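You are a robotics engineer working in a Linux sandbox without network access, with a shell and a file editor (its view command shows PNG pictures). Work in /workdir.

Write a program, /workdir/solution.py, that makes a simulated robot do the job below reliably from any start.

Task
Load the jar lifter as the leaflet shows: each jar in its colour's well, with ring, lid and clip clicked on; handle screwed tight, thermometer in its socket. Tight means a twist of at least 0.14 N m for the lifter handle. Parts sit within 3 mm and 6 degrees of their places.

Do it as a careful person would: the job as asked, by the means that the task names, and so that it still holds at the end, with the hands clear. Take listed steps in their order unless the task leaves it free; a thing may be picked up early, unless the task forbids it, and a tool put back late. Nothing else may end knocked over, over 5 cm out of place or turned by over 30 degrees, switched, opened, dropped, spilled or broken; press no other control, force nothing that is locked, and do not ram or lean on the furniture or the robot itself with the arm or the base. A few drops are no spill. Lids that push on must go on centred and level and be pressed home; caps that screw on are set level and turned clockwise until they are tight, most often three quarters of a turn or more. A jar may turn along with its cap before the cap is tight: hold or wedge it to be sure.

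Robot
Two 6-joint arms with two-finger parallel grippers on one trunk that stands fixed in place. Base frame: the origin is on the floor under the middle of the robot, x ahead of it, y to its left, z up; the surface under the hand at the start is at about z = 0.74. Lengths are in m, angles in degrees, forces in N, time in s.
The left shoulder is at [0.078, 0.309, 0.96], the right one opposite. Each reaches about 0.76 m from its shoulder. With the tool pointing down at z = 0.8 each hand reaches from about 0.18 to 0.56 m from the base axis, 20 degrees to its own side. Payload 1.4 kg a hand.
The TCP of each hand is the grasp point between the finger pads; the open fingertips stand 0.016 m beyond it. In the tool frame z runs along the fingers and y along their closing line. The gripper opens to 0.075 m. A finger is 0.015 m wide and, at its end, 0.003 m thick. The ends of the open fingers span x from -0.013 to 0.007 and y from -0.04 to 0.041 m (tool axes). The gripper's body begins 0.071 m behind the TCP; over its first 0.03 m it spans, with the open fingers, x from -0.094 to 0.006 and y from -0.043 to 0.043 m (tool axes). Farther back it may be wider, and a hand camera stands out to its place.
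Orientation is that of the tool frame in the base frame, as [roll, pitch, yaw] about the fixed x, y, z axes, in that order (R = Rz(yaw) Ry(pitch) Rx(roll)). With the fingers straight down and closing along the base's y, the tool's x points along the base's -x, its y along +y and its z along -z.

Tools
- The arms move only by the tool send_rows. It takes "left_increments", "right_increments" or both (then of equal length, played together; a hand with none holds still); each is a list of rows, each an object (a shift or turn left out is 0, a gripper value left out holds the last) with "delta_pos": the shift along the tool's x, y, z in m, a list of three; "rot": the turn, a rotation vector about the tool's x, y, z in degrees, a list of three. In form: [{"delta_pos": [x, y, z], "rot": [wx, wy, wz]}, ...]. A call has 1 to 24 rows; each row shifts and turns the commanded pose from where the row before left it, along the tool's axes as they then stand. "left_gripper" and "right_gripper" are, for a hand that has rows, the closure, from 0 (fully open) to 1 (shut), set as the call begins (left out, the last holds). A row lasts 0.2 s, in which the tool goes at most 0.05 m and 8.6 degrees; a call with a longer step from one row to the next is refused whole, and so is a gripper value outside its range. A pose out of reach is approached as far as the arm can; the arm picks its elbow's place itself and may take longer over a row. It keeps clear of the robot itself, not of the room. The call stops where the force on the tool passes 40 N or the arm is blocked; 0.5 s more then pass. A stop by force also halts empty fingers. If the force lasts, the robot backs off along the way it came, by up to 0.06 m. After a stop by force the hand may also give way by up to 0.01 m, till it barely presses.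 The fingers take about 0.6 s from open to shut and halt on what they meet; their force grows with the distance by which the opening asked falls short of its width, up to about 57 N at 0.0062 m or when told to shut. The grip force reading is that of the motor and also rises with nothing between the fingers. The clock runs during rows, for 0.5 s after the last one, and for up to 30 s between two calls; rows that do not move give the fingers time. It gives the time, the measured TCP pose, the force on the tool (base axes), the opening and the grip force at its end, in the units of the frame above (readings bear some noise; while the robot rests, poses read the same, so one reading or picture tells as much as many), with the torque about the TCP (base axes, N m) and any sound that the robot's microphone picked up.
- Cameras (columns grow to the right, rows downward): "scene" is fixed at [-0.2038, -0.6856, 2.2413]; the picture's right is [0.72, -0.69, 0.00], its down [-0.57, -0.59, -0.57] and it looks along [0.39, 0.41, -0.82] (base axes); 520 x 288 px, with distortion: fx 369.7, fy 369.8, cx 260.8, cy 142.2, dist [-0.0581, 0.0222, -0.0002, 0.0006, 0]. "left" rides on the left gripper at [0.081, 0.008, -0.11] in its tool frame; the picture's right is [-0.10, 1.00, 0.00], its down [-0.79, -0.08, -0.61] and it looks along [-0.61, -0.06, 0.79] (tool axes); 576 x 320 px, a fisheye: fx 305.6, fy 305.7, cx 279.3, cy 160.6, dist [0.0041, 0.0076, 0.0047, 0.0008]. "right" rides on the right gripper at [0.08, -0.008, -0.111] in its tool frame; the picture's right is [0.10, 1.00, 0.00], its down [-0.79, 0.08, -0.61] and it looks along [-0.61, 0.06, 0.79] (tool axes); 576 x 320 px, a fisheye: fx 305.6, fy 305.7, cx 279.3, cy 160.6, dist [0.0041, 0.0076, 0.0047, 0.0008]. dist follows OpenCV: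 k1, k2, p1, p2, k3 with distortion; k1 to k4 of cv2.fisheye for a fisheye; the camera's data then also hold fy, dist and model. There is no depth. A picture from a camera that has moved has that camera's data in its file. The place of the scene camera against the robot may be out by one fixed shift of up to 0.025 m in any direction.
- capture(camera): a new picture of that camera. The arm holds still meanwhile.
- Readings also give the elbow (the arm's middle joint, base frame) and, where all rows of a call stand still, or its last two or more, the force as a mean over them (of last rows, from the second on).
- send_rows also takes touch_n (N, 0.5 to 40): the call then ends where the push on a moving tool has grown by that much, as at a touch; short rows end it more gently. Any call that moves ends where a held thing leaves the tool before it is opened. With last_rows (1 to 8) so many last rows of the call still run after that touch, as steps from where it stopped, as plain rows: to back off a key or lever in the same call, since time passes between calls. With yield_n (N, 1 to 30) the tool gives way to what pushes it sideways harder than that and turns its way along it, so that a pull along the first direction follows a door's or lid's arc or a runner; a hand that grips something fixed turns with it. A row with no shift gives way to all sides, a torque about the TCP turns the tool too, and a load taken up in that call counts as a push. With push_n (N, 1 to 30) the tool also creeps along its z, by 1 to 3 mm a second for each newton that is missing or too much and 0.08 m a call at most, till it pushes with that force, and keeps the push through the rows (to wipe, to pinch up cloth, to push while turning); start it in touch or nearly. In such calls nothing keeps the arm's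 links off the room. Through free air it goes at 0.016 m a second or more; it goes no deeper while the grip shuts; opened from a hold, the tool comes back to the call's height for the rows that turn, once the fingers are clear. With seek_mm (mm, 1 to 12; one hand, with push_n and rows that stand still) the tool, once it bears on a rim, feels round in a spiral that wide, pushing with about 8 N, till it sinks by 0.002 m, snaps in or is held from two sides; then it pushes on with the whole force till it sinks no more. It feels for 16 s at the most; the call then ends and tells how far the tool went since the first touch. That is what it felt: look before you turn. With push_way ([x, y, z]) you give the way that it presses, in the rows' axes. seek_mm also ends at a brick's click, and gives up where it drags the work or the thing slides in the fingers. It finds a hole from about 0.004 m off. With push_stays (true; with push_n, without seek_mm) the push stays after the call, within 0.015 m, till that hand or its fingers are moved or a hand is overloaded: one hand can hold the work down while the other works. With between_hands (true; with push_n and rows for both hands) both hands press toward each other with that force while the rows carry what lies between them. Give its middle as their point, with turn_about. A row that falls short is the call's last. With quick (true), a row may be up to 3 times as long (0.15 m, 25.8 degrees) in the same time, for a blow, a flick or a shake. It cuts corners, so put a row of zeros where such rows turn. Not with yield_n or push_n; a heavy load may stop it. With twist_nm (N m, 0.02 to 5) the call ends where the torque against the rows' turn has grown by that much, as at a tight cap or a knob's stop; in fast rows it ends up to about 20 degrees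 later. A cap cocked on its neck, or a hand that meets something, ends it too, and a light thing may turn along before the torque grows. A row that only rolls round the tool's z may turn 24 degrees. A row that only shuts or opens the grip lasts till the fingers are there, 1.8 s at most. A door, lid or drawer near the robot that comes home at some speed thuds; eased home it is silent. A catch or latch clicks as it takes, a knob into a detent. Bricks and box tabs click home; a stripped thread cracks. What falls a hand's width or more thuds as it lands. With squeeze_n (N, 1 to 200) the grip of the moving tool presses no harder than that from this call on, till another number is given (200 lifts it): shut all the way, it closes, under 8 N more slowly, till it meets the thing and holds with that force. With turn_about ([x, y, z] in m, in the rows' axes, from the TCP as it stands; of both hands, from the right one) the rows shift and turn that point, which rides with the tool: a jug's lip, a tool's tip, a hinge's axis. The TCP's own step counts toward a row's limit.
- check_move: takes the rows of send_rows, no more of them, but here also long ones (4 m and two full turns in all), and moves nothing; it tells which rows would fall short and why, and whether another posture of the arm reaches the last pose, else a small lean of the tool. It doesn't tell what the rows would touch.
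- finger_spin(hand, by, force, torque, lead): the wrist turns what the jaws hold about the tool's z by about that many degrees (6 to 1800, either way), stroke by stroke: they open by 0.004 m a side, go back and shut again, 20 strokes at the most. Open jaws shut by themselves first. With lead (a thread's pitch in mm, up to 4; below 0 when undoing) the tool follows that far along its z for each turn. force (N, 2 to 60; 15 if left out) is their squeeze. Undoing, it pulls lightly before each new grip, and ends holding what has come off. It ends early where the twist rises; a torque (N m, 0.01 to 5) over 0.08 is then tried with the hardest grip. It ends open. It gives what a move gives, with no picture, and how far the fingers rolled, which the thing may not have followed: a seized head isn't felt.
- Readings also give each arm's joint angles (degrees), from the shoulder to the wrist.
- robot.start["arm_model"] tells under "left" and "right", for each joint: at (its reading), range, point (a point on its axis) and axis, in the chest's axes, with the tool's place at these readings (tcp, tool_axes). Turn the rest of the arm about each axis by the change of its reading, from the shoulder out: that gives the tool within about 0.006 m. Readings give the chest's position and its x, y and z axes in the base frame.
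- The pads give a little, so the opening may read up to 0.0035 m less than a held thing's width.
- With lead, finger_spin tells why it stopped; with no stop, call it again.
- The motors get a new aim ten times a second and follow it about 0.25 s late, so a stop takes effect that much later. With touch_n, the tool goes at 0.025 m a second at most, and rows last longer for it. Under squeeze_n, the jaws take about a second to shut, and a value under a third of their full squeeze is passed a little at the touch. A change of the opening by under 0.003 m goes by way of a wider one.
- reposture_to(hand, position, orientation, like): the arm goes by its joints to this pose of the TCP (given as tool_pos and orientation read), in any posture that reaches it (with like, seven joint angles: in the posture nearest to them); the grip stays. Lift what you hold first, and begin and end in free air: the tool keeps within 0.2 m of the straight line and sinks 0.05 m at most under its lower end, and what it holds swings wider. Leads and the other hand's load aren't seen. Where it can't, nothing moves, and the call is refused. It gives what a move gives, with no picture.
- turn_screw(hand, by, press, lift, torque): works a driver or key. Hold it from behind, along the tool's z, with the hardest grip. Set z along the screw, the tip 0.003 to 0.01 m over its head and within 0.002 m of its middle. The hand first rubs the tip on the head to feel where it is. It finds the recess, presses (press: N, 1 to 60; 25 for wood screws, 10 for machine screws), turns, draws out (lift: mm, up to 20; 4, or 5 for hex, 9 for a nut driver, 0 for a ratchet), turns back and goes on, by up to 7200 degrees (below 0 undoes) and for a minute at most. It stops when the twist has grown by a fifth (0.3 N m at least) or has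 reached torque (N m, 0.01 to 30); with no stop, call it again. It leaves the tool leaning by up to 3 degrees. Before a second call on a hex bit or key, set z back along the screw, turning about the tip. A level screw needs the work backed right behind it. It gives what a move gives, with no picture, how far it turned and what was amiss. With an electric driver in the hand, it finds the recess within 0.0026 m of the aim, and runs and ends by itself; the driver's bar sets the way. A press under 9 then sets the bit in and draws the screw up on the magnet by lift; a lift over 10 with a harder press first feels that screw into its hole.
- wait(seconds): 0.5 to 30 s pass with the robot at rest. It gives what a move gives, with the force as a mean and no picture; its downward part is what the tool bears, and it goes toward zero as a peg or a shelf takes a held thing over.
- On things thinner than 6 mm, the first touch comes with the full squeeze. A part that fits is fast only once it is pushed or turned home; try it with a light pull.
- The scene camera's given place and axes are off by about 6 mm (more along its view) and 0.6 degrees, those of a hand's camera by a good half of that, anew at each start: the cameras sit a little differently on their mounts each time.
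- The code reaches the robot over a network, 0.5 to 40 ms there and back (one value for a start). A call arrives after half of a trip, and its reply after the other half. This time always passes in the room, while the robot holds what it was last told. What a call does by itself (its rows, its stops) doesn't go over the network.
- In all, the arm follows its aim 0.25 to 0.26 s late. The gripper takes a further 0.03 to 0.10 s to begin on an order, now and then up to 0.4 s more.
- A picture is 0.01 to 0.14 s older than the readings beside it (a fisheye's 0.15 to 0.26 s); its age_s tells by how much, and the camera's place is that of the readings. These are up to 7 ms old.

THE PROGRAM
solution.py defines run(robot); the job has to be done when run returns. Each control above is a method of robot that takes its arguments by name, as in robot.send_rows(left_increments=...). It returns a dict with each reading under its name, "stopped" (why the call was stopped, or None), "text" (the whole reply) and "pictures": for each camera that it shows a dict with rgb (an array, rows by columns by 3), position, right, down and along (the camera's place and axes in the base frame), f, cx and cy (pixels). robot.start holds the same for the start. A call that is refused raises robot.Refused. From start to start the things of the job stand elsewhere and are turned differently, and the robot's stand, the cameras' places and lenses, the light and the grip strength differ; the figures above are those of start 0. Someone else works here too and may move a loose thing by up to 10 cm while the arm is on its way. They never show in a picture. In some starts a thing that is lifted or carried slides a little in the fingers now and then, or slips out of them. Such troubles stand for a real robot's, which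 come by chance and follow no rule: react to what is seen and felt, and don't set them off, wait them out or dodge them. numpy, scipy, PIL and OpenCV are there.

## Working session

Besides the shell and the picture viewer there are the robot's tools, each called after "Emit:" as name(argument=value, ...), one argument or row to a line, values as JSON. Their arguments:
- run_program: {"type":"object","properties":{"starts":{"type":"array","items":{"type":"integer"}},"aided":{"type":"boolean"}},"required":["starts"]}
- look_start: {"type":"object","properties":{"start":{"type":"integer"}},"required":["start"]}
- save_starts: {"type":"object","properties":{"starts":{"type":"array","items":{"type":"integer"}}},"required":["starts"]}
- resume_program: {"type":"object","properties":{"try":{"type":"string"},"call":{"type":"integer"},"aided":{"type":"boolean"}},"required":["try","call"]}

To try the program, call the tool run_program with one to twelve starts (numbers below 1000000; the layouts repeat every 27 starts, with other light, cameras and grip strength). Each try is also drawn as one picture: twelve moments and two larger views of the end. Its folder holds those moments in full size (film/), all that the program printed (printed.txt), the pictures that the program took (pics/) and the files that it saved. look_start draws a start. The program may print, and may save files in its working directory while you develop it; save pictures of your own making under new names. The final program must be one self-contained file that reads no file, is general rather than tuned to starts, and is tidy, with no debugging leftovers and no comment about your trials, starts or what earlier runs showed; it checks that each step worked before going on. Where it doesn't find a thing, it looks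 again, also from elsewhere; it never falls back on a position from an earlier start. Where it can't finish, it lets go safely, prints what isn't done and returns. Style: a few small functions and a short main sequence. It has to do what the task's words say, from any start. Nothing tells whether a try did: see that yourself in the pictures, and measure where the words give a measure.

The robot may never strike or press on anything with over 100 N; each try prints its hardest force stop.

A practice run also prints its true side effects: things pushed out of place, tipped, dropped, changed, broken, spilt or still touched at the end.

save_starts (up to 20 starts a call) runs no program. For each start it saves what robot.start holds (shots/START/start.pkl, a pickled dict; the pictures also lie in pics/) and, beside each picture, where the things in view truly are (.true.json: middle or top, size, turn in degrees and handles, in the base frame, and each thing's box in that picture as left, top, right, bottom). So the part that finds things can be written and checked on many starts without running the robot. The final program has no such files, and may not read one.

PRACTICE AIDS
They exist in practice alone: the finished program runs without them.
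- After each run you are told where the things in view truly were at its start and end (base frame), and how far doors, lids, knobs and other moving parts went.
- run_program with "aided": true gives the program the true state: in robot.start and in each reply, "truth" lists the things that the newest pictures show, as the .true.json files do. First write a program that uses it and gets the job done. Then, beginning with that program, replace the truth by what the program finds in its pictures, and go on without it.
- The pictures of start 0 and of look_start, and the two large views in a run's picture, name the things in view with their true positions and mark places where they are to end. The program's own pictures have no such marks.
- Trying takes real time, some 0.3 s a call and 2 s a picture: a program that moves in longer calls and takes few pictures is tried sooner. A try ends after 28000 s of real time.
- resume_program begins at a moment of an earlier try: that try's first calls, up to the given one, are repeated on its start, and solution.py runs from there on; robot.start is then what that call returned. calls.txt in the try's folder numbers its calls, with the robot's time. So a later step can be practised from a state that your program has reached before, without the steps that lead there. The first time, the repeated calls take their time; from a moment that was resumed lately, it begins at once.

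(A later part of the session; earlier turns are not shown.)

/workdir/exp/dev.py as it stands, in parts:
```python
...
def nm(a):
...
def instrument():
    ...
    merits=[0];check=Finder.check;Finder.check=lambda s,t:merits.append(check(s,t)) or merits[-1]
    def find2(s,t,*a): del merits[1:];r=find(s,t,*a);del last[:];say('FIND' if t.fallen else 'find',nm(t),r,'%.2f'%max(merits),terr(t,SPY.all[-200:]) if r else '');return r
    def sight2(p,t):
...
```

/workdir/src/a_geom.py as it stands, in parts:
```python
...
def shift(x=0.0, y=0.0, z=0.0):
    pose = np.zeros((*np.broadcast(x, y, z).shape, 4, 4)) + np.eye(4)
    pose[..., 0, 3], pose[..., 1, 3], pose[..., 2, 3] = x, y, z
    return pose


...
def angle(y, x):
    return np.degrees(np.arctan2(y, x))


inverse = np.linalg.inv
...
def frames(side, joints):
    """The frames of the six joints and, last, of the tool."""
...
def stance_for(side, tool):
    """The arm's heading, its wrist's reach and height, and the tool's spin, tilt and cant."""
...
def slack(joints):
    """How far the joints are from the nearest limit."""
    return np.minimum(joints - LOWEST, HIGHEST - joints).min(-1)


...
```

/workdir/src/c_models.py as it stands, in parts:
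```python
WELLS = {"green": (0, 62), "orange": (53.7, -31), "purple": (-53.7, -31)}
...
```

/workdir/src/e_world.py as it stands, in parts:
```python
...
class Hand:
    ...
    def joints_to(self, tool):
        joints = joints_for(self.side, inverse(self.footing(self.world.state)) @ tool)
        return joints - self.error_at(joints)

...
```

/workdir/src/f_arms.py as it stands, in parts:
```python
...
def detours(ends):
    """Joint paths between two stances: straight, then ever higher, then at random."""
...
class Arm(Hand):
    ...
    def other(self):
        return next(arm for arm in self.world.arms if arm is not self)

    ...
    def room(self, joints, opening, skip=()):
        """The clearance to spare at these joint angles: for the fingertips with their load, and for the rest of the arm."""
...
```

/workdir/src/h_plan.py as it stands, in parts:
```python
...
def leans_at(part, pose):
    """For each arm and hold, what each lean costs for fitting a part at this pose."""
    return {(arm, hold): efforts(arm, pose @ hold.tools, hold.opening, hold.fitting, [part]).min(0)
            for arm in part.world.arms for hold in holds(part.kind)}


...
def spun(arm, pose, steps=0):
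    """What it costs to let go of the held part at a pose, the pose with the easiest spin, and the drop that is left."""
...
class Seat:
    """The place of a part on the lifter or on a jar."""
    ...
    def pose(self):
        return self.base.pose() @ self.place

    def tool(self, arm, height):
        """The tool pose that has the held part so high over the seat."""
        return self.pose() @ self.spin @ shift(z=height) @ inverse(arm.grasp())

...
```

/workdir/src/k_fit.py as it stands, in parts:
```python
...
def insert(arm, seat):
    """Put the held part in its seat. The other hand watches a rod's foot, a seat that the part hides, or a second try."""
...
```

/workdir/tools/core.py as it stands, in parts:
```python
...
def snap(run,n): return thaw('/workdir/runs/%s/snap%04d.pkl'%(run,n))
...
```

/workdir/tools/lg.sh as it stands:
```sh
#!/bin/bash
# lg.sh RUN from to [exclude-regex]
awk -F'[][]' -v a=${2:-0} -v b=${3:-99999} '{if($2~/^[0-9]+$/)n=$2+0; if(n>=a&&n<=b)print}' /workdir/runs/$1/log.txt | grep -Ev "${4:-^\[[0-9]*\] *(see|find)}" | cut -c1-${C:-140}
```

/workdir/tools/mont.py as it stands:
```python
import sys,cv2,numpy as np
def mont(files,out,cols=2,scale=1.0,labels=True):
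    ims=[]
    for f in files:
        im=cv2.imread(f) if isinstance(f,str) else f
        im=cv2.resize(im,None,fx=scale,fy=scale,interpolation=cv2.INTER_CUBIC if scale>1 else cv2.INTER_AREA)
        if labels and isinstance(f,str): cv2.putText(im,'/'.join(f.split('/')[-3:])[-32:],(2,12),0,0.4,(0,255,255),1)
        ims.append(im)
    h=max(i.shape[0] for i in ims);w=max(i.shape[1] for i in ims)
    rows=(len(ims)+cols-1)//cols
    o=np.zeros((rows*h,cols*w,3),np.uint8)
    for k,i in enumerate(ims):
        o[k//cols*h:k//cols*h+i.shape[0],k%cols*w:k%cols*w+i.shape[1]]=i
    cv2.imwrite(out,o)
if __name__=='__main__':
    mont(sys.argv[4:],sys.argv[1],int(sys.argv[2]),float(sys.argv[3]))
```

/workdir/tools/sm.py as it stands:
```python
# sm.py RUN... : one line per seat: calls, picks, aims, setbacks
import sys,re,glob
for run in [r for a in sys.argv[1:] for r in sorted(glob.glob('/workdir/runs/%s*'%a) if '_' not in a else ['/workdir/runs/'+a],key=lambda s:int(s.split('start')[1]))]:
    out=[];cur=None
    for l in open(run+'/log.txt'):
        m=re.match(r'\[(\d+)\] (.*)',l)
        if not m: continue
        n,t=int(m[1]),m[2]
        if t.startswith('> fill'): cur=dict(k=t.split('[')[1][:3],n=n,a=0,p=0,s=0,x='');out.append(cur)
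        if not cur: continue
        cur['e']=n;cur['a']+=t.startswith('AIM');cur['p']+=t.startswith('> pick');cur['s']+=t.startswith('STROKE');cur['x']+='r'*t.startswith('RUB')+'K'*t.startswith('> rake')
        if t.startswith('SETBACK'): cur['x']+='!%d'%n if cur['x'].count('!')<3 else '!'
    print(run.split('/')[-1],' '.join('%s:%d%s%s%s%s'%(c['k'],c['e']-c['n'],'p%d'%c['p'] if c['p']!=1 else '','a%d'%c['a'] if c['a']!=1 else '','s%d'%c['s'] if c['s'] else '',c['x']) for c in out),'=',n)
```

Emit:
run_program(
  starts=[132,133,134,135,136,137,138,139,141,143,144,145],
  aided=true,
)

```text
start 132: the program ran to its end; ended at 1926 s after 1010 calls; force stops 0; side effects: none; picture: runs/032_start132/film.png
truly, at the start (base frame, m): jar lifter middle [0.457, -0.011, 0.761], turned 93.0 degrees; bottled plum jar middle [0.306, 0.146, 0.781], turned -112.0 degrees; rubber ring middle [0.444, -0.223, 0.762], turned -88.0 degrees; bottling lid middle [0.458, -0.504, 0.747], turned 101.0 degrees; bottled apricot jar middle [0.429, 0.195, 0.781], turned 112.0 degrees; rubber ring middle [0.447, -0.309, 0.762], turned -88.0 degrees; bottling lid middle [0.269, -0.383, 0.747], turned 142.0 degrees; bottled gooseberry jar middle [0.571, 0.256, 0.781], turned -2.0 degrees; rubber ring middle [0.451, -0.395, 0.762], turned -88.0 degrees; bottling lid middle [0.577, -0.377, 0.747], turned -64.0 degrees; bottling thermometer middle [0.64, -0.14, 0.752], turned -143.0 degrees; spring clip middle [0.599, 0.126, 0.759], turned 165.0 degrees; spring clip middle [0.465, 0.403, 0.759], turned -107.0 degrees; spring clip middle [0.459, 0.306, 0.759], turned -26.0 degrees; lifter handle middle [0.711, -0.309, 0.752], turned -18.0 degrees; ring board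 middle [0.447, -0.309, 0.752], turned -88.0 degrees
truly, at the end (base frame, m): jar lifter middle [0.334, -0.013, 0.761], turned 106.0 degrees; bottled plum jar middle [0.378, -0.055, 0.793], turned 80.0 degrees; rubber ring middle [0.378, -0.056, 0.826], turned 119.0 degrees; bottling lid middle [0.378, -0.055, 0.835], turned -14.0 degrees; bottled apricot jar middle [0.349, 0.047, 0.793], turned -113.0 degrees; rubber ring middle [0.349, 0.047, 0.826], turned 7.0 degrees; bottling lid middle [0.35, 0.048, 0.835], turned -84.0 degrees; bottled gooseberry jar middle [0.274, -0.031, 0.793], turned 152.0 degrees; bottling lid middle [0.274, -0.031, 0.835], turned 108.0 degrees; bottling thermometer middle [0.286, -0.438, 0.752], turned 172.0 degrees; spring clip middle [0.274, -0.031, 0.839], turned 107.0 degrees; spring clip middle [0.349, 0.047, 0.839], turned -76.0 degrees; spring clip middle [0.378, -0.055, 0.839], turned -74.0 degrees; lifter handle middle [0.334, -0.013, 0.839], turned 125.0 degrees; ring board middle [0.447, -0.309, 0.752], turned -88.0 degrees
Not done: thermometer on the lifter
TypeError("instrument.<locals>.find2() got an unexpected keyword argument 'least'")

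start 133: the program ran to its end; ended at 1692 s after 789 calls; force stops 0; side effects: none; picture: runs/032_start133/film.png
truly, at the start (base frame, m): jar lifter middle [0.465, -0.005, 0.761], turned 93.0 degrees; bottled plum jar middle [0.474, 0.334, 0.781], turned -103.0 degrees; rubber ring middle [0.485, -0.169, 0.762], turned -90.0 degrees; bottling lid middle [0.58, -0.288, 0.747], turned -167.0 degrees; bottled apricot jar middle [0.486, 0.208, 0.781], turned 7.0 degrees; rubber ring middle [0.485, -0.255, 0.762], turned -90.0 degrees; bottling lid middle [0.645, -0.046, 0.747], turned -25.0 degrees; bottled gooseberry jar middle [0.722, 0.253, 0.781], turned -79.0 degrees; rubber ring middle [0.485, -0.341, 0.762], turned -90.0 degrees; bottling lid middle [0.396, -0.32, 0.747], turned -47.0 degrees; bottling thermometer middle [0.77, -0.25, 0.752], turned 3.0 degrees; spring clip middle [0.577, 0.165, 0.759], turned 97.0 degrees; spring clip middle [0.657, 0.141, 0.759], turned 66.0 degrees; spring clip middle [0.561, 0.31, 0.759], turned -50.0 degrees; lifter handle middle [0.563, -0.355, 0.752], turned 25.0 degrees; ring board middle [0.485, -0.255, 0.752], turned -90.0 degrees
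truly, at the end (base frame, m): jar lifter middle [0.35, 0.008, 0.761], turned 84.0 degrees; bottled plum jar middle [0.375, -0.05, 0.793], turned 160.0 degrees; rubber ring middle [0.485, -0.169, 0.762], turned -90.0 degrees; bottling lid middle [0.58, -0.288, 0.747], turned -167.0 degrees; bottled apricot jar middle [0.386, 0.057, 0.793], turned -59.0 degrees; rubber ring middle [0.485, -0.255, 0.762], turned -90.0 degrees; bottling lid middle [0.645, -0.046, 0.747], turned -25.0 degrees; bottled gooseberry jar middle [0.328, -0.246, 0.781], turned -114.0 degrees; rubber ring middle [0.485, -0.341, 0.762], turned -90.0 degrees; bottling lid middle [0.396, -0.32, 0.747], turned -47.0 degrees; bottling thermometer middle [0.77, -0.25, 0.752], turned 3.0 degrees; spring clip middle [0.577, 0.165, 0.759], turned 97.0 degrees; spring clip middle [0.657, 0.141, 0.759], turned 66.0 degrees; spring clip middle [0.561, 0.31, 0.759], turned -50.0 degrees; lifter handle middle [0.35, 0.008, 0.839], turned -152.0 degrees; ring board middle [0.485, -0.255, 0.752], turned -90.0 degrees
Setback: the right arm finds no free way
Setback: the right arm finds no free way
Setback: the right arm finds no free way
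Setback: the right arm finds no free way
Setback: the right arm finds no free way
Setback: the right arm finds no free way
Setback: the right arm finds no free way
Setback: the right arm finds no free way
Setback: the right arm finds no free way
Not done: gooseberry jar on the lifter, ring on the plum jar, ring on the apricot jar, ring on the gooseberry jar, lid on the plum jar, lid on the apricot jar, lid on the gooseberry jar, clip on the plum jar, clip on the apricot jar, clip on the gooseberry jar, thermometer on the lifter

start 134: the program ran to its end; ended at 2119 s after 1093 calls; force stops 0; side effects: none; picture: runs/032_start134/film.png
truly, at the start (base frame, m): jar lifter middle [0.43, 0.116, 0.761], turned -81.0 degrees; bottled plum jar middle [0.622, 0.014, 0.781], turned -174.0 degrees; rubber ring middle [0.435, -0.069, 0.762], turned -90.0 degrees; bottling lid middle [0.616, 0.172, 0.747], turned 48.0 degrees; bottled apricot jar middle [0.533, 0.548, 0.781], turned 42.0 degrees; rubber ring middle [0.435, -0.155, 0.762], turned -90.0 degrees; bottling lid middle [0.29, -0.164, 0.747], turned -153.0 degrees; bottled gooseberry jar middle [0.247, 0.21, 0.781], turned 138.0 degrees; rubber ring middle [0.434, -0.242, 0.762], turned -89.0 degrees; bottling lid middle [0.571, -0.266, 0.747], turned 1.0 degrees; bottling thermometer middle [0.431, -0.221, 0.774], turned 94.0 degrees; spring clip middle [0.389, 0.355, 0.759], turned -43.0 degrees; spring clip middle [0.503, 0.407, 0.759], turned 145.0 degrees; spring clip middle [0.579, 0.288, 0.759], turned -140.0 degrees; lifter handle middle [0.551, -0.146, 0.752], turned -106.0 degrees; ring board middle [0.435, -0.155, 0.752], turned -90.0 degrees
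truly, at the end (base frame, m): jar lifter middle [0.324, 0.044, 0.761], turned -81.0 degrees; bottled plum jar middle [0.286, 0.091, 0.793], turned 143.0 degrees; rubber ring middle [0.386, 0.052, 0.826], turned -91.0 degrees; bottling lid middle [0.286, 0.09, 0.835], turned 3.0 degrees; bottled apricot jar middle [0.302, -0.015, 0.793], turned -174.0 degrees; rubber ring middle [0.301, -0.015, 0.826], turned 119.0 degrees; bottling lid middle [0.302, -0.016, 0.835], turned 180.0 degrees; bottled gooseberry jar middle [0.386, 0.052, 0.793], turned 130.0 degrees; rubber ring middle [0.286, 0.091, 0.826], turned -3.0 degrees; bottling lid middle [0.386, 0.051, 0.835], turned 22.0 degrees; bottling thermometer middle [0.247, 0.032, 0.815], turned 148.0 degrees; spring clip middle [0.386, 0.052, 0.839], turned -81.0 degrees; spring clip middle [0.302, -0.015, 0.839], turned 99.0 degrees; spring clip middle [0.286, 0.091, 0.839], turned 98.0 degrees; lifter handle middle [0.324, 0.044, 0.839], turned -85.0 degrees
The lifter is loaded.

start 135: the program ran to its end; ended at 1118 s after 547 calls; force stops 0; side effects: none; picture: runs/032_start135/film.png
truly, at the start (base frame, m): jar lifter middle [0.397, 0.023, 0.761], turned 108.0 degrees; bottled plum jar middle [0.435, 0.221, 0.781], turned -18.0 degrees; rubber ring middle [0.435, -0.169, 0.762], turned -90.0 degrees; bottling lid middle [0.523, -0.2, 0.747], turned 44.0 degrees; bottled apricot jar middle [0.297, 0.327, 0.781], turned 28.0 degrees; rubber ring middle [0.435, -0.255, 0.762], turned -90.0 degrees; bottling lid middle [0.741, -0.249, 0.747], turned 124.0 degrees; bottled gooseberry jar middle [0.674, 0.255, 0.781], turned -72.0 degrees; rubber ring middle [0.435, -0.341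, 0.762], turned -90.0 degrees; bottling lid middle [0.52, -0.384, 0.747], turned 87.0 degrees; bottling thermometer middle [0.33, -0.232, 0.752], turned -145.0 degrees; spring clip middle [0.572, 0.081, 0.759], turned 16.0 degrees; spring clip middle [0.484, 0.316, 0.759], turned 126.0 degrees; spring clip middle [0.585, 0.207, 0.759], turned -108.0 degrees; lifter handle middle [0.606, -0.083, 0.752], turned -94.0 degrees; ring board middle [0.435, -0.255, 0.752], turned -90.0 degrees
truly, at the end (base frame, m): jar lifter middle [0.336, 0.015, 0.761], turned 85.0 degrees; bottled plum jar middle [0.363, -0.042, 0.793], turned 163.0 degrees; rubber ring middle [0.435, -0.169, 0.762], turned -90.0 degrees; bottling lid middle [0.523, -0.2, 0.747], turned 44.0 degrees; bottled apricot jar middle [0.372, 0.065, 0.793], turned 96.0 degrees; rubber ring middle [0.435, -0.255, 0.762], turned -90.0 degrees; bottling lid middle [0.741, -0.249, 0.747], turned 124.0 degrees; bottled gooseberry jar middle [0.483, 0.048, 0.781], turned -131.0 degrees; rubber ring middle [0.435, -0.341, 0.762], turned -90.0 degrees; bottling lid middle [0.52, -0.384, 0.747], turned 87.0 degrees; bottling thermometer middle [0.33, -0.232, 0.752], turned -145.0 degrees; spring clip middle [0.572, 0.081, 0.759], turned 16.0 degrees; spring clip middle [0.484, 0.316, 0.759], turned 126.0 degrees; spring clip middle [0.585, 0.207, 0.759], turned -108.0 degrees; lifter handle middle [0.336, 0.015, 0.839], turned -143.0 degrees; ring board middle [0.435, -0.255, 0.752], turned -90.0 degrees
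Setback: the gooseberry jar is not where it was
Not done: gooseberry jar on the lifter, ring on the plum jar, ring on the apricot jar, ring on the gooseberry jar, lid on the plum jar, lid on the apricot jar, lid on the gooseberry jar, clip on the plum jar, clip on the apricot jar, clip on the gooseberry jar, thermometer on the lifter
TypeError("instrument.<locals>.find2() got an unexpected keyword argument 'least'")

start 136: the program ran to its end; ended at 2109 s after 1081 calls; force stops 0; side effects: none; picture: runs/032_start136/film.png
truly, at the start (base frame, m): jar lifter middle [0.556, -0.007, 0.761], turned -89.0 degrees; bottled plum jar middle [0.508, 0.175, 0.781], turned -108.0 degrees; rubber ring middle [0.424, -0.17, 0.762], turned -89.0 degrees; bottling lid middle [0.215, -0.184, 0.747], turned 131.0 degrees; bottled apricot jar middle [0.395, 0.272, 0.781], turned 90.0 degrees; rubber ring middle [0.425, -0.256, 0.762], turned -89.0 degrees; bottling lid middle [0.34, -0.013, 0.747], turned -89.0 degrees; bottled gooseberry jar middle [0.51, 0.362, 0.781], turned 163.0 degrees; rubber ring middle [0.426, -0.342, 0.762], turned -89.0 degrees; bottling lid middle [0.611, -0.355, 0.747], turned -54.0 degrees; bottling thermometer middle [0.519, -0.181, 0.752], turned 33.0 degrees; spring clip middle [0.503, 0.263, 0.759], turned 14.0 degrees; spring clip middle [0.359, 0.105, 0.759], turned 137.0 degrees; spring clip middle [0.61, 0.221, 0.759], turned 117.0 degrees; lifter handle middle [0.67, 0.145, 0.752], turned 165.0 degrees; ring board middle [0.425, -0.256, 0.752], turned -89.0 degrees
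truly, at the end (base frame, m): jar lifter middle [0.337, 0.01, 0.761], turned -80.0 degrees; bottled plum jar middle [0.298, 0.057, 0.793], turned -158.0 degrees; rubber ring middle [0.298, 0.056, 0.826], turned -1.0 degrees; bottling lid middle [0.298, 0.057, 0.835], turned -134.0 degrees; bottled apricot jar middle [0.317, -0.048, 0.793], turned 5.0 degrees; bottling lid middle [0.398, 0.022, 0.835], turned -24.0 degrees; bottled gooseberry jar middle [0.398, 0.022, 0.793], turned 114.0 degrees; rubber ring middle [0.397, 0.022, 0.826], turned -62.0 degrees; bottling lid middle [0.317, -0.048, 0.835], turned 22.0 degrees; bottling thermometer middle [0.261, -0.003, 0.815], turned -169.0 degrees; spring clip middle [0.398, 0.022, 0.839], turned -80.0 degrees; spring clip middle [0.317, -0.048, 0.839], turned -79.0 degrees; spring clip middle [0.298, 0.057, 0.839], turned 101.0 degrees; lifter handle middle [0.337, 0.01, 0.839], turned 101.0 degrees; ring board middle [0.424, -0.254, 0.752], turned -90.0 degrees
The lifter is loaded.

start 137: the program ran to its end; ended at 1613 s after 808 calls; force stops 0; side effects: none; picture: runs/032_start137/film.png
truly, at the start (base frame, m): jar lifter middle [0.453, 0.019, 0.761], turned -88.0 degrees; bottled plum jar middle [0.342, 0.225, 0.781], turned 174.0 degrees; rubber ring middle [0.458, -0.142, 0.762], turned -91.0 degrees; bottling lid middle [0.571, -0.442, 0.747], turned -5.0 degrees; bottled apricot jar middle [0.635, 0.275, 0.781], turned -125.0 degrees; rubber ring middle [0.456, -0.228, 0.762], turned -91.0 degrees; bottling lid middle [0.612, -0.365, 0.747], turned -93.0 degrees; bottled gooseberry jar middle [0.463, 0.285, 0.781], turned -17.0 degrees; rubber ring middle [0.454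, -0.314, 0.762], turned -91.0 degrees; bottling lid middle [0.541, -0.262, 0.747], turned 87.0 degrees; bottling thermometer middle [0.65, -0.059, 0.752], turned -149.0 degrees; spring clip middle [0.339, -0.175, 0.759], turned 78.0 degrees; spring clip middle [0.45, 0.19, 0.759], turned 107.0 degrees; spring clip middle [0.622, 0.143, 0.759], turned -8.0 degrees; lifter handle middle [0.7, -0.271, 0.752], turned -179.0 degrees; ring board middle [0.456, -0.228, 0.752], turned -91.0 degrees
truly, at the end (base frame, m): jar lifter middle [0.302, -0.001, 0.761], turned -85.0 degrees; bottled plum jar middle [0.266, 0.05, 0.793], turned -49.0 degrees; rubber ring middle [0.266, 0.051, 0.826], turned -19.0 degrees; bottling lid middle [0.546, -0.363, 0.747], turned -4.0 degrees; bottled apricot jar middle [0.274, -0.057, 0.793], turned -121.0 degrees; rubber ring middle [0.274, -0.057, 0.826], turned -75.0 degrees; bottling lid middle [0.612, -0.365, 0.747], turned -93.0 degrees; bottled gooseberry jar middle [0.363, 0.005, 0.793], turned 121.0 degrees; rubber ring middle [0.362, 0.004, 0.826], turned -68.0 degrees; bottling lid middle [0.363, 0.005, 0.835], turned 82.0 degrees; bottling thermometer middle [0.65, -0.059, 0.752], turned -149.0 degrees; spring clip middle [0.339, -0.175, 0.759], turned 78.0 degrees; spring clip middle [0.45, 0.19, 0.759], turned 107.0 degrees; spring clip middle [0.622, 0.143, 0.759], turned -8.0 degrees; lifter handle middle [0.302, -0.001, 0.839], turned -94.0 degrees
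Setback: the lid is not where it was
Not done: lid on the apricot jar, lid on the plum jar, clip on the gooseberry jar, clip on the apricot jar, clip on the plum jar, thermometer on the lifter
TypeError("instrument.<locals>.find2() got an unexpected keyword argument 'least'")

start 138: the program ran to its end; ended at 2138 s after 1100 calls; force stops 0; side effects: none; picture: runs/032_start138/film.png
truly, at the start (base frame, m): jar lifter middle [0.548, -0.045, 0.761], turned -92.0 degrees; bottled plum jar middle [0.366, 0.407, 0.781], turned -46.0 degrees; rubber ring middle [0.35, -0.184, 0.762], turned -92.0 degrees; bottling lid middle [0.373, -0.01, 0.747], turned -89.0 degrees; bottled apricot jar middle [0.338, 0.079, 0.781], turned -104.0 degrees; rubber ring middle [0.348, -0.27, 0.762], turned -92.0 degrees; bottling lid middle [0.448, -0.482, 0.747], turned -46.0 degrees; bottled gooseberry jar middle [0.573, 0.139, 0.781], turned -165.0 degrees; rubber ring middle [0.346, -0.356, 0.762], turned -92.0 degrees; bottling lid middle [0.628, -0.396, 0.747], turned 58.0 degrees; bottling thermometer middle [0.338, -0.508, 0.752], turned -86.0 degrees; spring clip middle [0.586, 0.212, 0.759], turned -5.0 degrees; spring clip middle [0.5, 0.272, 0.759], turned -161.0 degrees; spring clip middle [0.347, 0.21, 0.759], turned 3.0 degrees; lifter handle middle [0.662, -0.276, 0.752], turned 145.0 degrees; ring board middle [0.348, -0.27, 0.752], turned -92.0 degrees
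truly, at the end (base frame, m): jar lifter middle [0.331, -0.006, 0.761], turned -106.0 degrees; bottled plum jar middle [0.317, 0.054, 0.793], turned -56.0 degrees; rubber ring middle [0.286, -0.049, 0.826], turned -73.0 degrees; bottling lid middle [0.392, -0.023, 0.835], turned 51.0 degrees; bottled apricot jar middle [0.286, -0.049, 0.793], turned 48.0 degrees; rubber ring middle [0.317, 0.054, 0.826], turned 115.0 degrees; bottling lid middle [0.316, 0.055, 0.835], turned 53.0 degrees; bottled gooseberry jar middle [0.392, -0.023, 0.793], turned 133.0 degrees; rubber ring middle [0.392, -0.023, 0.826], turned -89.0 degrees; bottling lid middle [0.286, -0.048, 0.835], turned 126.0 degrees; bottling thermometer middle [0.256, 0.015, 0.815], turned 159.0 degrees; spring clip middle [0.286, -0.049, 0.839], turned -107.0 degrees; spring clip middle [0.317, 0.054, 0.839], turned -106.0 degrees; spring clip middle [0.392, -0.023, 0.839], turned 74.0 degrees; lifter handle middle [0.331, -0.006, 0.839], turned -105.0 degrees; ring board middle [0.348, -0.27, 0.752], turned -91.0 degrees
The lifter is loaded.

start 139: the program ran to its end; ended at 1457 s after 680 calls; force stops 0; side effects: none; picture: runs/032_start139/film.png
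truly, at the start (base frame, m): jar lifter middle [0.447, 0.141, 0.761], turned -95.0 degrees; bottled plum jar middle [0.633, 0.336, 0.781], turned -70.0 degrees; rubber ring middle [0.515, -0.046, 0.762], turned -87.0 degrees; bottling lid middle [0.608, 0.052, 0.747], turned -32.0 degrees; bottled apricot jar middle [0.505, 0.324, 0.781], turned 27.0 degrees; rubber ring middle [0.52, -0.132, 0.762], turned -87.0 degrees; bottling lid middle [0.295, -0.086, 0.747], turned 13.0 degrees; bottled gooseberry jar middle [0.382, 0.298, 0.781], turned -80.0 degrees; rubber ring middle [0.525, -0.218, 0.762], turned -87.0 degrees; bottling lid middle [0.421, -0.341, 0.747], turned -169.0 degrees; bottling thermometer middle [0.705, -0.18, 0.752], turned 124.0 degrees; spring clip middle [0.433, 0.409, 0.759], turned 29.0 degrees; spring clip middle [0.288, 0.389, 0.759], turned 103.0 degrees; spring clip middle [0.571, 0.503, 0.759], turned -97.0 degrees; lifter handle middle [0.629, 0.2, 0.752], turned -153.0 degrees; ring board middle [0.52, -0.132, 0.752], turned -87.0 degrees
truly, at the end (base frame, m): jar lifter middle [0.362, 0.056, 0.761], turned -91.0 degrees; bottled plum jar middle [0.332, 0.11, 0.793], turned -122.0 degrees; rubber ring middle [0.332, 0.001, 0.826], turned -58.0 degrees; bottling lid middle [0.608, 0.052, 0.747], turned -32.0 degrees; bottled apricot jar middle [0.331, 0.002, 0.793], turned -146.0 degrees; rubber ring middle [0.332, 0.11, 0.826], turned -41.0 degrees; bottling lid middle [0.223, -0.03, 0.747], turned 12.0 degrees; bottled gooseberry jar middle [0.424, 0.055, 0.793], turned -43.0 degrees; rubber ring middle [0.424, 0.055, 0.826], turned -86.0 degrees; bottling lid middle [0.421, -0.341, 0.747], turned -169.0 degrees; bottling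 thermometer middle [0.705, -0.18, 0.752], turned 124.0 degrees; spring clip middle [0.433, 0.409, 0.759], turned 29.0 degrees; spring clip middle [0.288, 0.389, 0.759], turned 103.0 degrees; spring clip middle [0.571, 0.503, 0.759], turned -97.0 degrees; lifter handle middle [0.362, 0.056, 0.839], turned -159.0 degrees
Setback: the lid is not where it was
Not done: lid on the gooseberry jar, lid on the plum jar, lid on the apricot jar, clip on the gooseberry jar, clip on the plum jar, clip on the apricot jar, thermometer on the lifter
TypeError("instrument.<locals>.find2() got an unexpected keyword argument 'least'")

start 141: the program ran to its end; ended at 2029 s after 1029 calls; force stops 0; side effects: none; picture: runs/032_start141/film.png
truly, at the start (base frame, m): jar lifter middle [0.423, -0.034, 0.761], turned -88.0 degrees; bottled plum jar middle [0.376, 0.125, 0.781], turned -36.0 degrees; rubber ring middle [0.427, -0.2, 0.762], turned -92.0 degrees; bottling lid middle [0.527, -0.198, 0.747], turned -107.0 degrees; bottled apricot jar middle [0.511, 0.147, 0.781], turned -52.0 degrees; rubber ring middle [0.424, -0.286, 0.762], turned -92.0 degrees; bottling lid middle [0.243, -0.318, 0.747], turned 72.0 degrees; bottled gooseberry jar middle [0.305, 0.263, 0.781], turned 20.0 degrees; rubber ring middle [0.421, -0.372, 0.762], turned -92.0 degrees; bottling lid middle [0.584, -0.356, 0.747], turned -51.0 degrees; bottling thermometer middle [0.274, -0.31, 0.752], turned -9.0 degrees; spring clip middle [0.598, 0.064, 0.759], turned -66.0 degrees; spring clip middle [0.556, 0.23, 0.759], turned -173.0 degrees; spring clip middle [0.617, 0.302, 0.759], turned 67.0 degrees; lifter handle middle [0.68, -0.192, 0.752], turned -1.0 degrees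; ring board middle [0.424, -0.286, 0.752], turned -92.0 degrees
truly, at the end (base frame, m): jar lifter middle [0.334, -0.028, 0.761], turned -102.0 degrees; bottled plum jar middle [0.315, 0.03, 0.793], turned -32.0 degrees; rubber ring middle [0.315, 0.03, 0.826], turned 123.0 degrees; bottling lid middle [0.396, -0.041, 0.835], turned -98.0 degrees; bottled apricot jar middle [0.292, -0.074, 0.793], turned 133.0 degrees; bottling lid middle [0.315, 0.03, 0.835], turned -69.0 degrees; bottled gooseberry jar middle [0.395, -0.041, 0.793], turned 82.0 degrees; rubber ring middle [0.394, -0.041, 0.826], turned -55.0 degrees; bottling lid middle [0.292, -0.074, 0.835], turned -32.0 degrees; bottling thermometer middle [0.565, -0.383, 0.752], turned -37.0 degrees; spring clip middle [0.598, 0.064, 0.759], turned -66.0 degrees; spring clip middle [0.395, -0.041, 0.839], turned -102.0 degrees; lifter handle middle [0.334, -0.028, 0.839], turned 103.0 degrees; ring board middle [0.423, -0.286, 0.752], turned -92.0 degrees
Setback: the clip slipped out
Not done: clip on the apricot jar, clip on the plum jar, thermometer on the lifter
TypeError("instrument.<locals>.find2() got an unexpected keyword argument 'least'")

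start 143: the program ran to its end; ended at 2248 s after 1135 calls; force stops 0; side effects: none; picture: runs/032_start143/film.png
truly, at the start (base frame, m): jar lifter middle [0.46, -0.1, 0.761], turned -90.0 degrees; bottled plum jar middle [0.412, 0.078, 0.781], turned 49.0 degrees; rubber ring middle [0.331, -0.295, 0.762], turned -94.0 degrees; bottling lid middle [0.656, -0.056, 0.747], turned -147.0 degrees; bottled apricot jar middle [0.509, 0.1, 0.781], turned 109.0 degrees; rubber ring middle [0.325, -0.38, 0.762], turned -94.0 degrees; bottling lid middle [0.493, -0.525, 0.747], turned -95.0 degrees; bottled gooseberry jar middle [0.473, 0.369, 0.781], turned 24.0 degrees; rubber ring middle [0.319, -0.466, 0.762], turned -94.0 degrees; bottling lid middle [0.533, -0.382, 0.747], turned -99.0 degrees; bottling thermometer middle [0.43, -0.365, 0.752], turned -113.0 degrees; spring clip middle [0.62, -0.176, 0.759], turned -38.0 degrees; spring clip middle [0.223, 0.103, 0.759], turned -92.0 degrees; spring clip middle [0.628, 0.153, 0.759], turned -154.0 degrees; lifter handle middle [0.637, 0.029, 0.759], turned 179.0 degrees; ring board middle [0.325, -0.38, 0.752], turned -94.0 degrees
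truly, at the end (base frame, m): jar lifter middle [0.322, -0.04, 0.761], turned -95.0 degrees; bottled plum jar middle [0.295, 0.017, 0.793], turned 44.0 degrees; bottling lid middle [0.295, 0.017, 0.835], turned -117.0 degrees; bottled apricot jar middle [0.285, -0.09, 0.793], turned 109.0 degrees; rubber ring middle [0.296, 0.017, 0.826], turned 147.0 degrees; bottling lid middle [0.383, -0.045, 0.835], turned -5.0 degrees; bottled gooseberry jar middle [0.383, -0.045, 0.793], turned 168.0 degrees; rubber ring middle [0.383, -0.045, 0.826], turned -89.0 degrees; bottling lid middle [0.285, -0.089, 0.835], turned -45.0 degrees; bottling thermometer middle [0.243, -0.033, 0.815], turned -129.0 degrees; spring clip middle [0.383, -0.045, 0.839], turned 86.0 degrees; spring clip middle [0.295, 0.017, 0.839], turned 85.0 degrees; spring clip middle [0.285, -0.09, 0.839], turned 85.0 degrees; lifter handle middle [0.322, -0.04, 0.839], turned 49.0 degrees; ring board middle [0.324, -0.38, 0.752], turned -94.0 degrees
Setback: the clip can't be drawn nearer
The lifter is loaded.

start 144: the program ran to its end; ended at 467 s after 210 calls; force stops 0; side effects: none; picture: runs/032_start144/film.png
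truly, at the start (base frame, m): jar lifter middle [0.445, 0.046, 0.761], turned -92.0 degrees; bottled plum jar middle [0.369, 0.21, 0.781], turned 85.0 degrees; rubber ring middle [0.338, -0.137, 0.762], turned -94.0 degrees; bottling lid middle [0.453, -0.145, 0.747], turned -99.0 degrees; bottled apricot jar middle [0.576, 0.236, 0.781], turned -143.0 degrees; rubber ring middle [0.332, -0.222, 0.762], turned -94.0 degrees; bottling lid middle [0.647, 0.123, 0.747], turned 143.0 degrees; bottled gooseberry jar middle [0.525, 0.394, 0.781], turned -105.0 degrees; rubber ring middle [0.326, -0.308, 0.762], turned -94.0 degrees; bottling lid middle [0.457, -0.337, 0.747], turned 119.0 degrees; bottling thermometer middle [0.788, -0.135, 0.752], turned -36.0 degrees; spring clip middle [0.409, 0.386, 0.759], turned -23.0 degrees; spring clip middle [0.472, 0.21, 0.759], turned -97.0 degrees; spring clip middle [0.627, 0.34, 0.759], turned 99.0 degrees; lifter handle middle [0.355, -0.383, 0.756], turned 50.0 degrees; ring board middle [0.332, -0.222, 0.752], turned -94.0 degrees
truly, at the end (base frame, m): jar lifter middle [0.342, 0.035, 0.761], turned -83.0 degrees; bottled plum jar middle [0.369, 0.21, 0.781], turned 85.0 degrees; rubber ring middle [0.338, -0.137, 0.762], turned -94.0 degrees; bottling lid middle [0.453, -0.145, 0.747], turned -99.0 degrees; bottled apricot jar middle [0.576, 0.236, 0.781], turned -143.0 degrees; rubber ring middle [0.332, -0.222, 0.762], turned -94.0 degrees; bottling lid middle [0.647, 0.123, 0.747], turned 143.0 degrees; bottled gooseberry jar middle [0.525, 0.394, 0.781], turned -105.0 degrees; rubber ring middle [0.326, -0.308, 0.762], turned -94.0 degrees; bottling lid middle [0.457, -0.337, 0.747], turned 119.0 degrees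; bottling thermometer middle [0.788, -0.135, 0.752], turned -36.0 degrees; spring clip middle [0.409, 0.386, 0.759], turned -23.0 degrees; spring clip middle [0.472, 0.21, 0.759], turned -97.0 degrees; spring clip middle [0.627, 0.34, 0.759], turned 99.0 degrees; lifter handle middle [0.335, -0.39, 0.755], turned 50.0 degrees; ring board middle [0.332, -0.222, 0.752], turned -94.0 degrees
Setback: the handle slipped out
Not done: handle on the lifter, gooseberry jar on the lifter, plum jar on the lifter, apricot jar on the lifter, ring on the gooseberry jar, ring on the plum jar, ring on the apricot jar, lid on the gooseberry jar, lid on the plum jar, lid on the apricot jar, clip on the gooseberry jar, clip on the plum jar, clip on the apricot jar, thermometer on the lifter
TypeError("instrument.<locals>.find2() got an unexpected keyword argument 'least'")

start 145: the program ran to its end; ended at 2086 s after 1116 calls; force stops 0; side effects: none; picture: runs/032_start145/film.png
truly, at the start (base frame, m): jar lifter middle [0.446, 0.099, 0.761], turned -90.0 degrees; bottled plum jar middle [0.23, 0.412, 0.781], turned -107.0 degrees; rubber ring middle [0.39, -0.065, 0.762], turned -86.0 degrees; bottling lid middle [0.621, 0.076, 0.747], turned 102.0 degrees; bottled apricot jar middle [0.465, 0.302, 0.781], turned 3.0 degrees; rubber ring middle [0.396, -0.151, 0.762], turned -86.0 degrees; bottling lid middle [0.463, -0.374, 0.747], turned -13.0 degrees; bottled gooseberry jar middle [0.593, 0.402, 0.781], turned -33.0 degrees; rubber ring middle [0.402, -0.237, 0.762], turned -86.0 degrees; bottling lid middle [0.495, -0.133, 0.747], turned -55.0 degrees; bottling thermometer middle [0.606, -0.255, 0.752], turned -39.0 degrees; spring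 clip middle [0.254, 0.147, 0.759], turned 31.0 degrees; spring clip middle [0.537, 0.489, 0.759], turned 164.0 degrees; spring clip middle [0.554, 0.248, 0.759], turned 130.0 degrees; lifter handle middle [0.695, -0.142, 0.752], turned 0.0 degrees; ring board middle [0.396, -0.151, 0.752], turned -86.0 degrees
truly, at the end (base frame, m): jar lifter middle [0.389, 0.096, 0.761], turned -87.0 degrees; bottled plum jar middle [0.356, 0.147, 0.793], turned 4.0 degrees; rubber ring middle [0.453, 0.098, 0.826], turned -65.0 degrees; bottling lid middle [0.356, 0.146, 0.835], turned 93.0 degrees; bottled apricot jar middle [0.36, 0.041, 0.793], turned -172.0 degrees; rubber ring middle [0.355, 0.146, 0.826], turned -85.0 degrees; bottling lid middle [0.452, 0.098, 0.835], turned 12.0 degrees; bottled gooseberry jar middle [0.452, 0.099, 0.793], turned -115.0 degrees; bottling thermometer middle [0.311, 0.093, 0.815], turned 148.0 degrees; spring clip middle [0.36, 0.041, 0.839], turned 93.0 degrees; spring clip middle [0.356, 0.147, 0.839], turned 93.0 degrees; spring clip middle [0.452, 0.099, 0.839], turned 93.0 degrees; lifter handle middle [0.389, 0.096, 0.839], turned -176.0 degrees
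The lifter is loaded.
```

```bash
cd /workdir; sed -i 's/def find2(s,t,\*a): del merits\[1:\];r=find(s,t,\*a)/def find2(s,t,*a,**k): del merits[1:];r=find(s,t,*a,**k)/' exp/dev.py; grep -c 'find(s,t,\*a,\*\*k)' exp/dev.py; python3 tools/sm.py 032; C=150 tools/lg.sh 032_start133 440 600 'see|find' | head -34
```

```text
1
032_start132 han:305p2s12 plu:48 apr:44 goo:48 rin:48 rin:43 rin:48 lid:38 lid:49 lid:51 cli:48 cli:51 cli:51 the:74a0 = 1010
032_start133 han:318p2s13r plu:48 apr:42 goo:315p6a0!520!527!584!!!!!! = 789
032_start134 han:323p2s12 goo:44r apr:37 plu:47 rin:52 rin:43 rin:71p2 lid:37 lid:60 lid:53 cli:42 cli:43 cli:55 the:98p2 = 1093
032_start135 han:313p2a2s12r plu:44 apr:38 goo:88p2a0!500 = 547
032_start136 han:397p4s12 goo:49r apr:48 plu:38 rin:38 rin:29 rin:40 lid:45 lid:31 lid:70p2 cli:41 cli:45 cli:46 the:100p2 = 1081
032_start137 han:374p2s12K goo:48 apr:81p2 plu:43 rin:36 rin:36 rin:38 lid:46r lid:45a0!769 = 808
032_start138 han:398p4s12r goo:61 plu:38 apr:45 rin:46 rin:34 rin:41 lid:38 lid:39 lid:39 cli:57 cli:51 cli:54r the:93p2 = 1100
032_start139 han:304p2s12 goo:43r plu:51 apr:51 rin:45r rin:34 rin:31 lid:58a0!631 = 680
032_start141 han:380p2s12K goo:51 apr:50 plu:48 rin:40 rin:28 rin:47r lid:48 lid:44 lid:71p2 cli:69r cli:89p2a0!988 = 1029
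032_start143 han:317p2s12 goo:53 apr:47 plu:39 rin:36 rin:43 rin:36 lid:51 lid:44 lid:77p2 cli:54 cli:82p2 cli:100p2K!937 the:98p2 = 1135
032_start144 han:118a0!169 = 210
032_start145 han:313p2s12 goo:46r plu:60p2 apr:41 rin:48 rin:47 rin:33 lid:35 lid:54 lid:46 cli:67 cli:50 cli:82p2 the:130p2a2r = 1116
[441] JOLT m0.67 L clip1 T m0.76 c0.78 s0.66 z0.3 [0.1 -1.6 -0.0 -0.0 0.0] err[-20.3 -2.7 -0.0] at[561 310 19] t0/0.0 y-50
[452] AT [0.6 -0.3 0.3 -0.2 0.1 1.1] q [-5 44 -5 -41 -5 85] cant0 droop [-0.5 -0.1 1.1 0.1 -0.0 -0.2]
[455] > insert L [apricot jar/lift]
[465] AIM [1.8 -1.2 20.7 0.2 0.2 -149.1] calls 4
[468] HOME T [-0.9 -0.3 0.8 -0.8 0.0 -149.7] Fz [2.7 1.7] 
[468] > release L [367 56 12] .. L
[474] < release T
[474] SEATED [apricot jar/lift] [0.0 0.0 -0.0 -0.0 -0.0 -0.0]
[474] < fill T
[474] > fill [gooseberry jar/lift]
[474] > pick gooseberry jar <L w56 lean45 c1.2> 0
[484] AT [-0.6 -0.8 -0.5 -0.2 -0.3 -0.6] q [-5 68 -41 -75 3 4] cant0 droop [0.4 -0.3 1.4 0.4 -0.2 -0.3]
[487] > put_down L 
[494] > release L [309 -264 0] .. L
[500] < release T
[501] > pick gooseberry jar <R w56 lean-10 c1.3> 2
[516] AT [-1.0 -0.5 -0.2 -0.3 0.3 -0.9] q [6 26 27 -48 1 -14] cant0 droop [-3.3 -3.6 2.3 -0.2 0.0 -0.3]
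[519] > insert R [gooseberry jar/lift]
[526] > insert R [gooseberry jar/lift]
[533] > put_down R 
[538] > release R [296 -368 0] .. R
[544] < release T
[545] > survey 
[572] > pick gooseberry jar <R w56 lean-10 c1.3> 2
[580] AT [0.1 -0.4 -0.6 -0.3 -0.2 -0.4] q [-20 24 30 -50 1 -18] cant0 droop [-3.1 -2.5 3.9 -0.2 0.1 -0.1]
[583] > insert R [gooseberry jar/lift]
[588] > insert R [gooseberry jar/lift]
[593] > put_down R 
[598] > release R [296 -357 0] .. R
```

```bash
cd /workdir && cat > tools/q5.py <<'E'
import sys;sys.path.insert(0,'/workdir/tools')
from core import *
w,a,p,T=snap('032_start133',519)
seat=Seat('gooseberry jar',w.lifter,WELLS['green']);c,pose,_=spun(a,seat.pose());seat.spin=inverse(seat.pose())@pose
goal=seat.tool(a,seat.entry+25);print(c,goal.round(2),a.joints_to(goal),a.room(a.joints_to(goal),a.opening),a.room(a.joints,a.opening), a.other.joints)
ends=stance_for(a.side,frames(a.side,np.array([a.joints,a.joints_to(goal)]))[6]);print(ends)
def who(q):
    base=a.room(q,a.opening).min()
    return [t.kind for t in w.things if a.room(q,a.opening,[t]).min()>base+.5]
for n,path in enumerate(detours(ends)):
    if n<7:
        r=a.room(path,a.opening);i=r.min(1).argmin();print(n,len(path),i,r[i],who(path[i]))
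for z in range(0,200,20): q=a.joints_to(shift(z=z)@goal);print(z,a.room(q,a.opening),who(q),slack(q))
L=leans_at(a.held,seat.pose())
for (arm,h),c in L.items(): print(nm(arm),[(round(angle(-t[2,0],-t[2,2])),round(x,1)) for t,x in zip(h.tools[0],c) if x<99])
E
python3 tools/q5.py
```

```text
0.8413436666481482 [[  0.4  -0.9   0.1 271.2]
 [ -0.9  -0.4  -0.2   7.0]
 [  0.2  -0.0  -1.0 115.5]
 [  0.0   0.0   0.0   1.0]] [ 64.5  38.2  -7.6 -29.3  -8.6  45.9] [15.2  3.7] [39.1 44.7] [ 52.8   4.2   4.5 -10.7   1.1   2.7]
[[  6.1 311.1 115.0 -13.7   5.6  -0.6]
 [ 64.5 404.8 134.2  45.6   7.1  -5.1]]
0 27 20 [ -1.7 -14.8] ['handle']
1 28 24 [ -3.4 -16.4] ['handle']
2 34 27 [-11.2  -0.5] ['handle']
3 38 30 [ 1.6 44.6] ['gooseberry jar', 'handle']
4 42 41 [15.2  3.7] ['handle']
5 46 45 [15.2  3.7] ['handle']
6 41 9 [ 13.4 -28.2] ['shelf']
0 [15.2  3.7] ['handle'] 24.32798250799859
20 [7.6 4.2] ['handle'] 20.47291287230598
40 [ 6.2 10.0] ['handle'] 16.472959279190114
60 [ 6.9 15.5] ['handle'] 12.311452149714889
80 [12.3 25.5] ['handle'] 7.959143027335534
100 [12.3 35.6] ['gooseberry jar', 'handle'] 3.366863319874483
120 [15.1 47.7] ['gooseberry jar', 'handle'] -1.549744506504318
140 [28.8 67.7] ['gooseberry jar', 'handle'] -6.9474185705256986
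160 [44.1 87.7] ['gooseberry jar', 'handle'] -13.172192884709645
180 [ 61.7 107.7] ['gooseberry jar', 'handle'] -21.395964418263215
L [(-20, 4.4), (-15, 3.8), (55, 3.5)]
R [(-20, 2.6), (-15, 2.2), (-10, 1.3), (-5, 1.7), (0, 2.1), (5, 1.6), (10, 1.7)]
```

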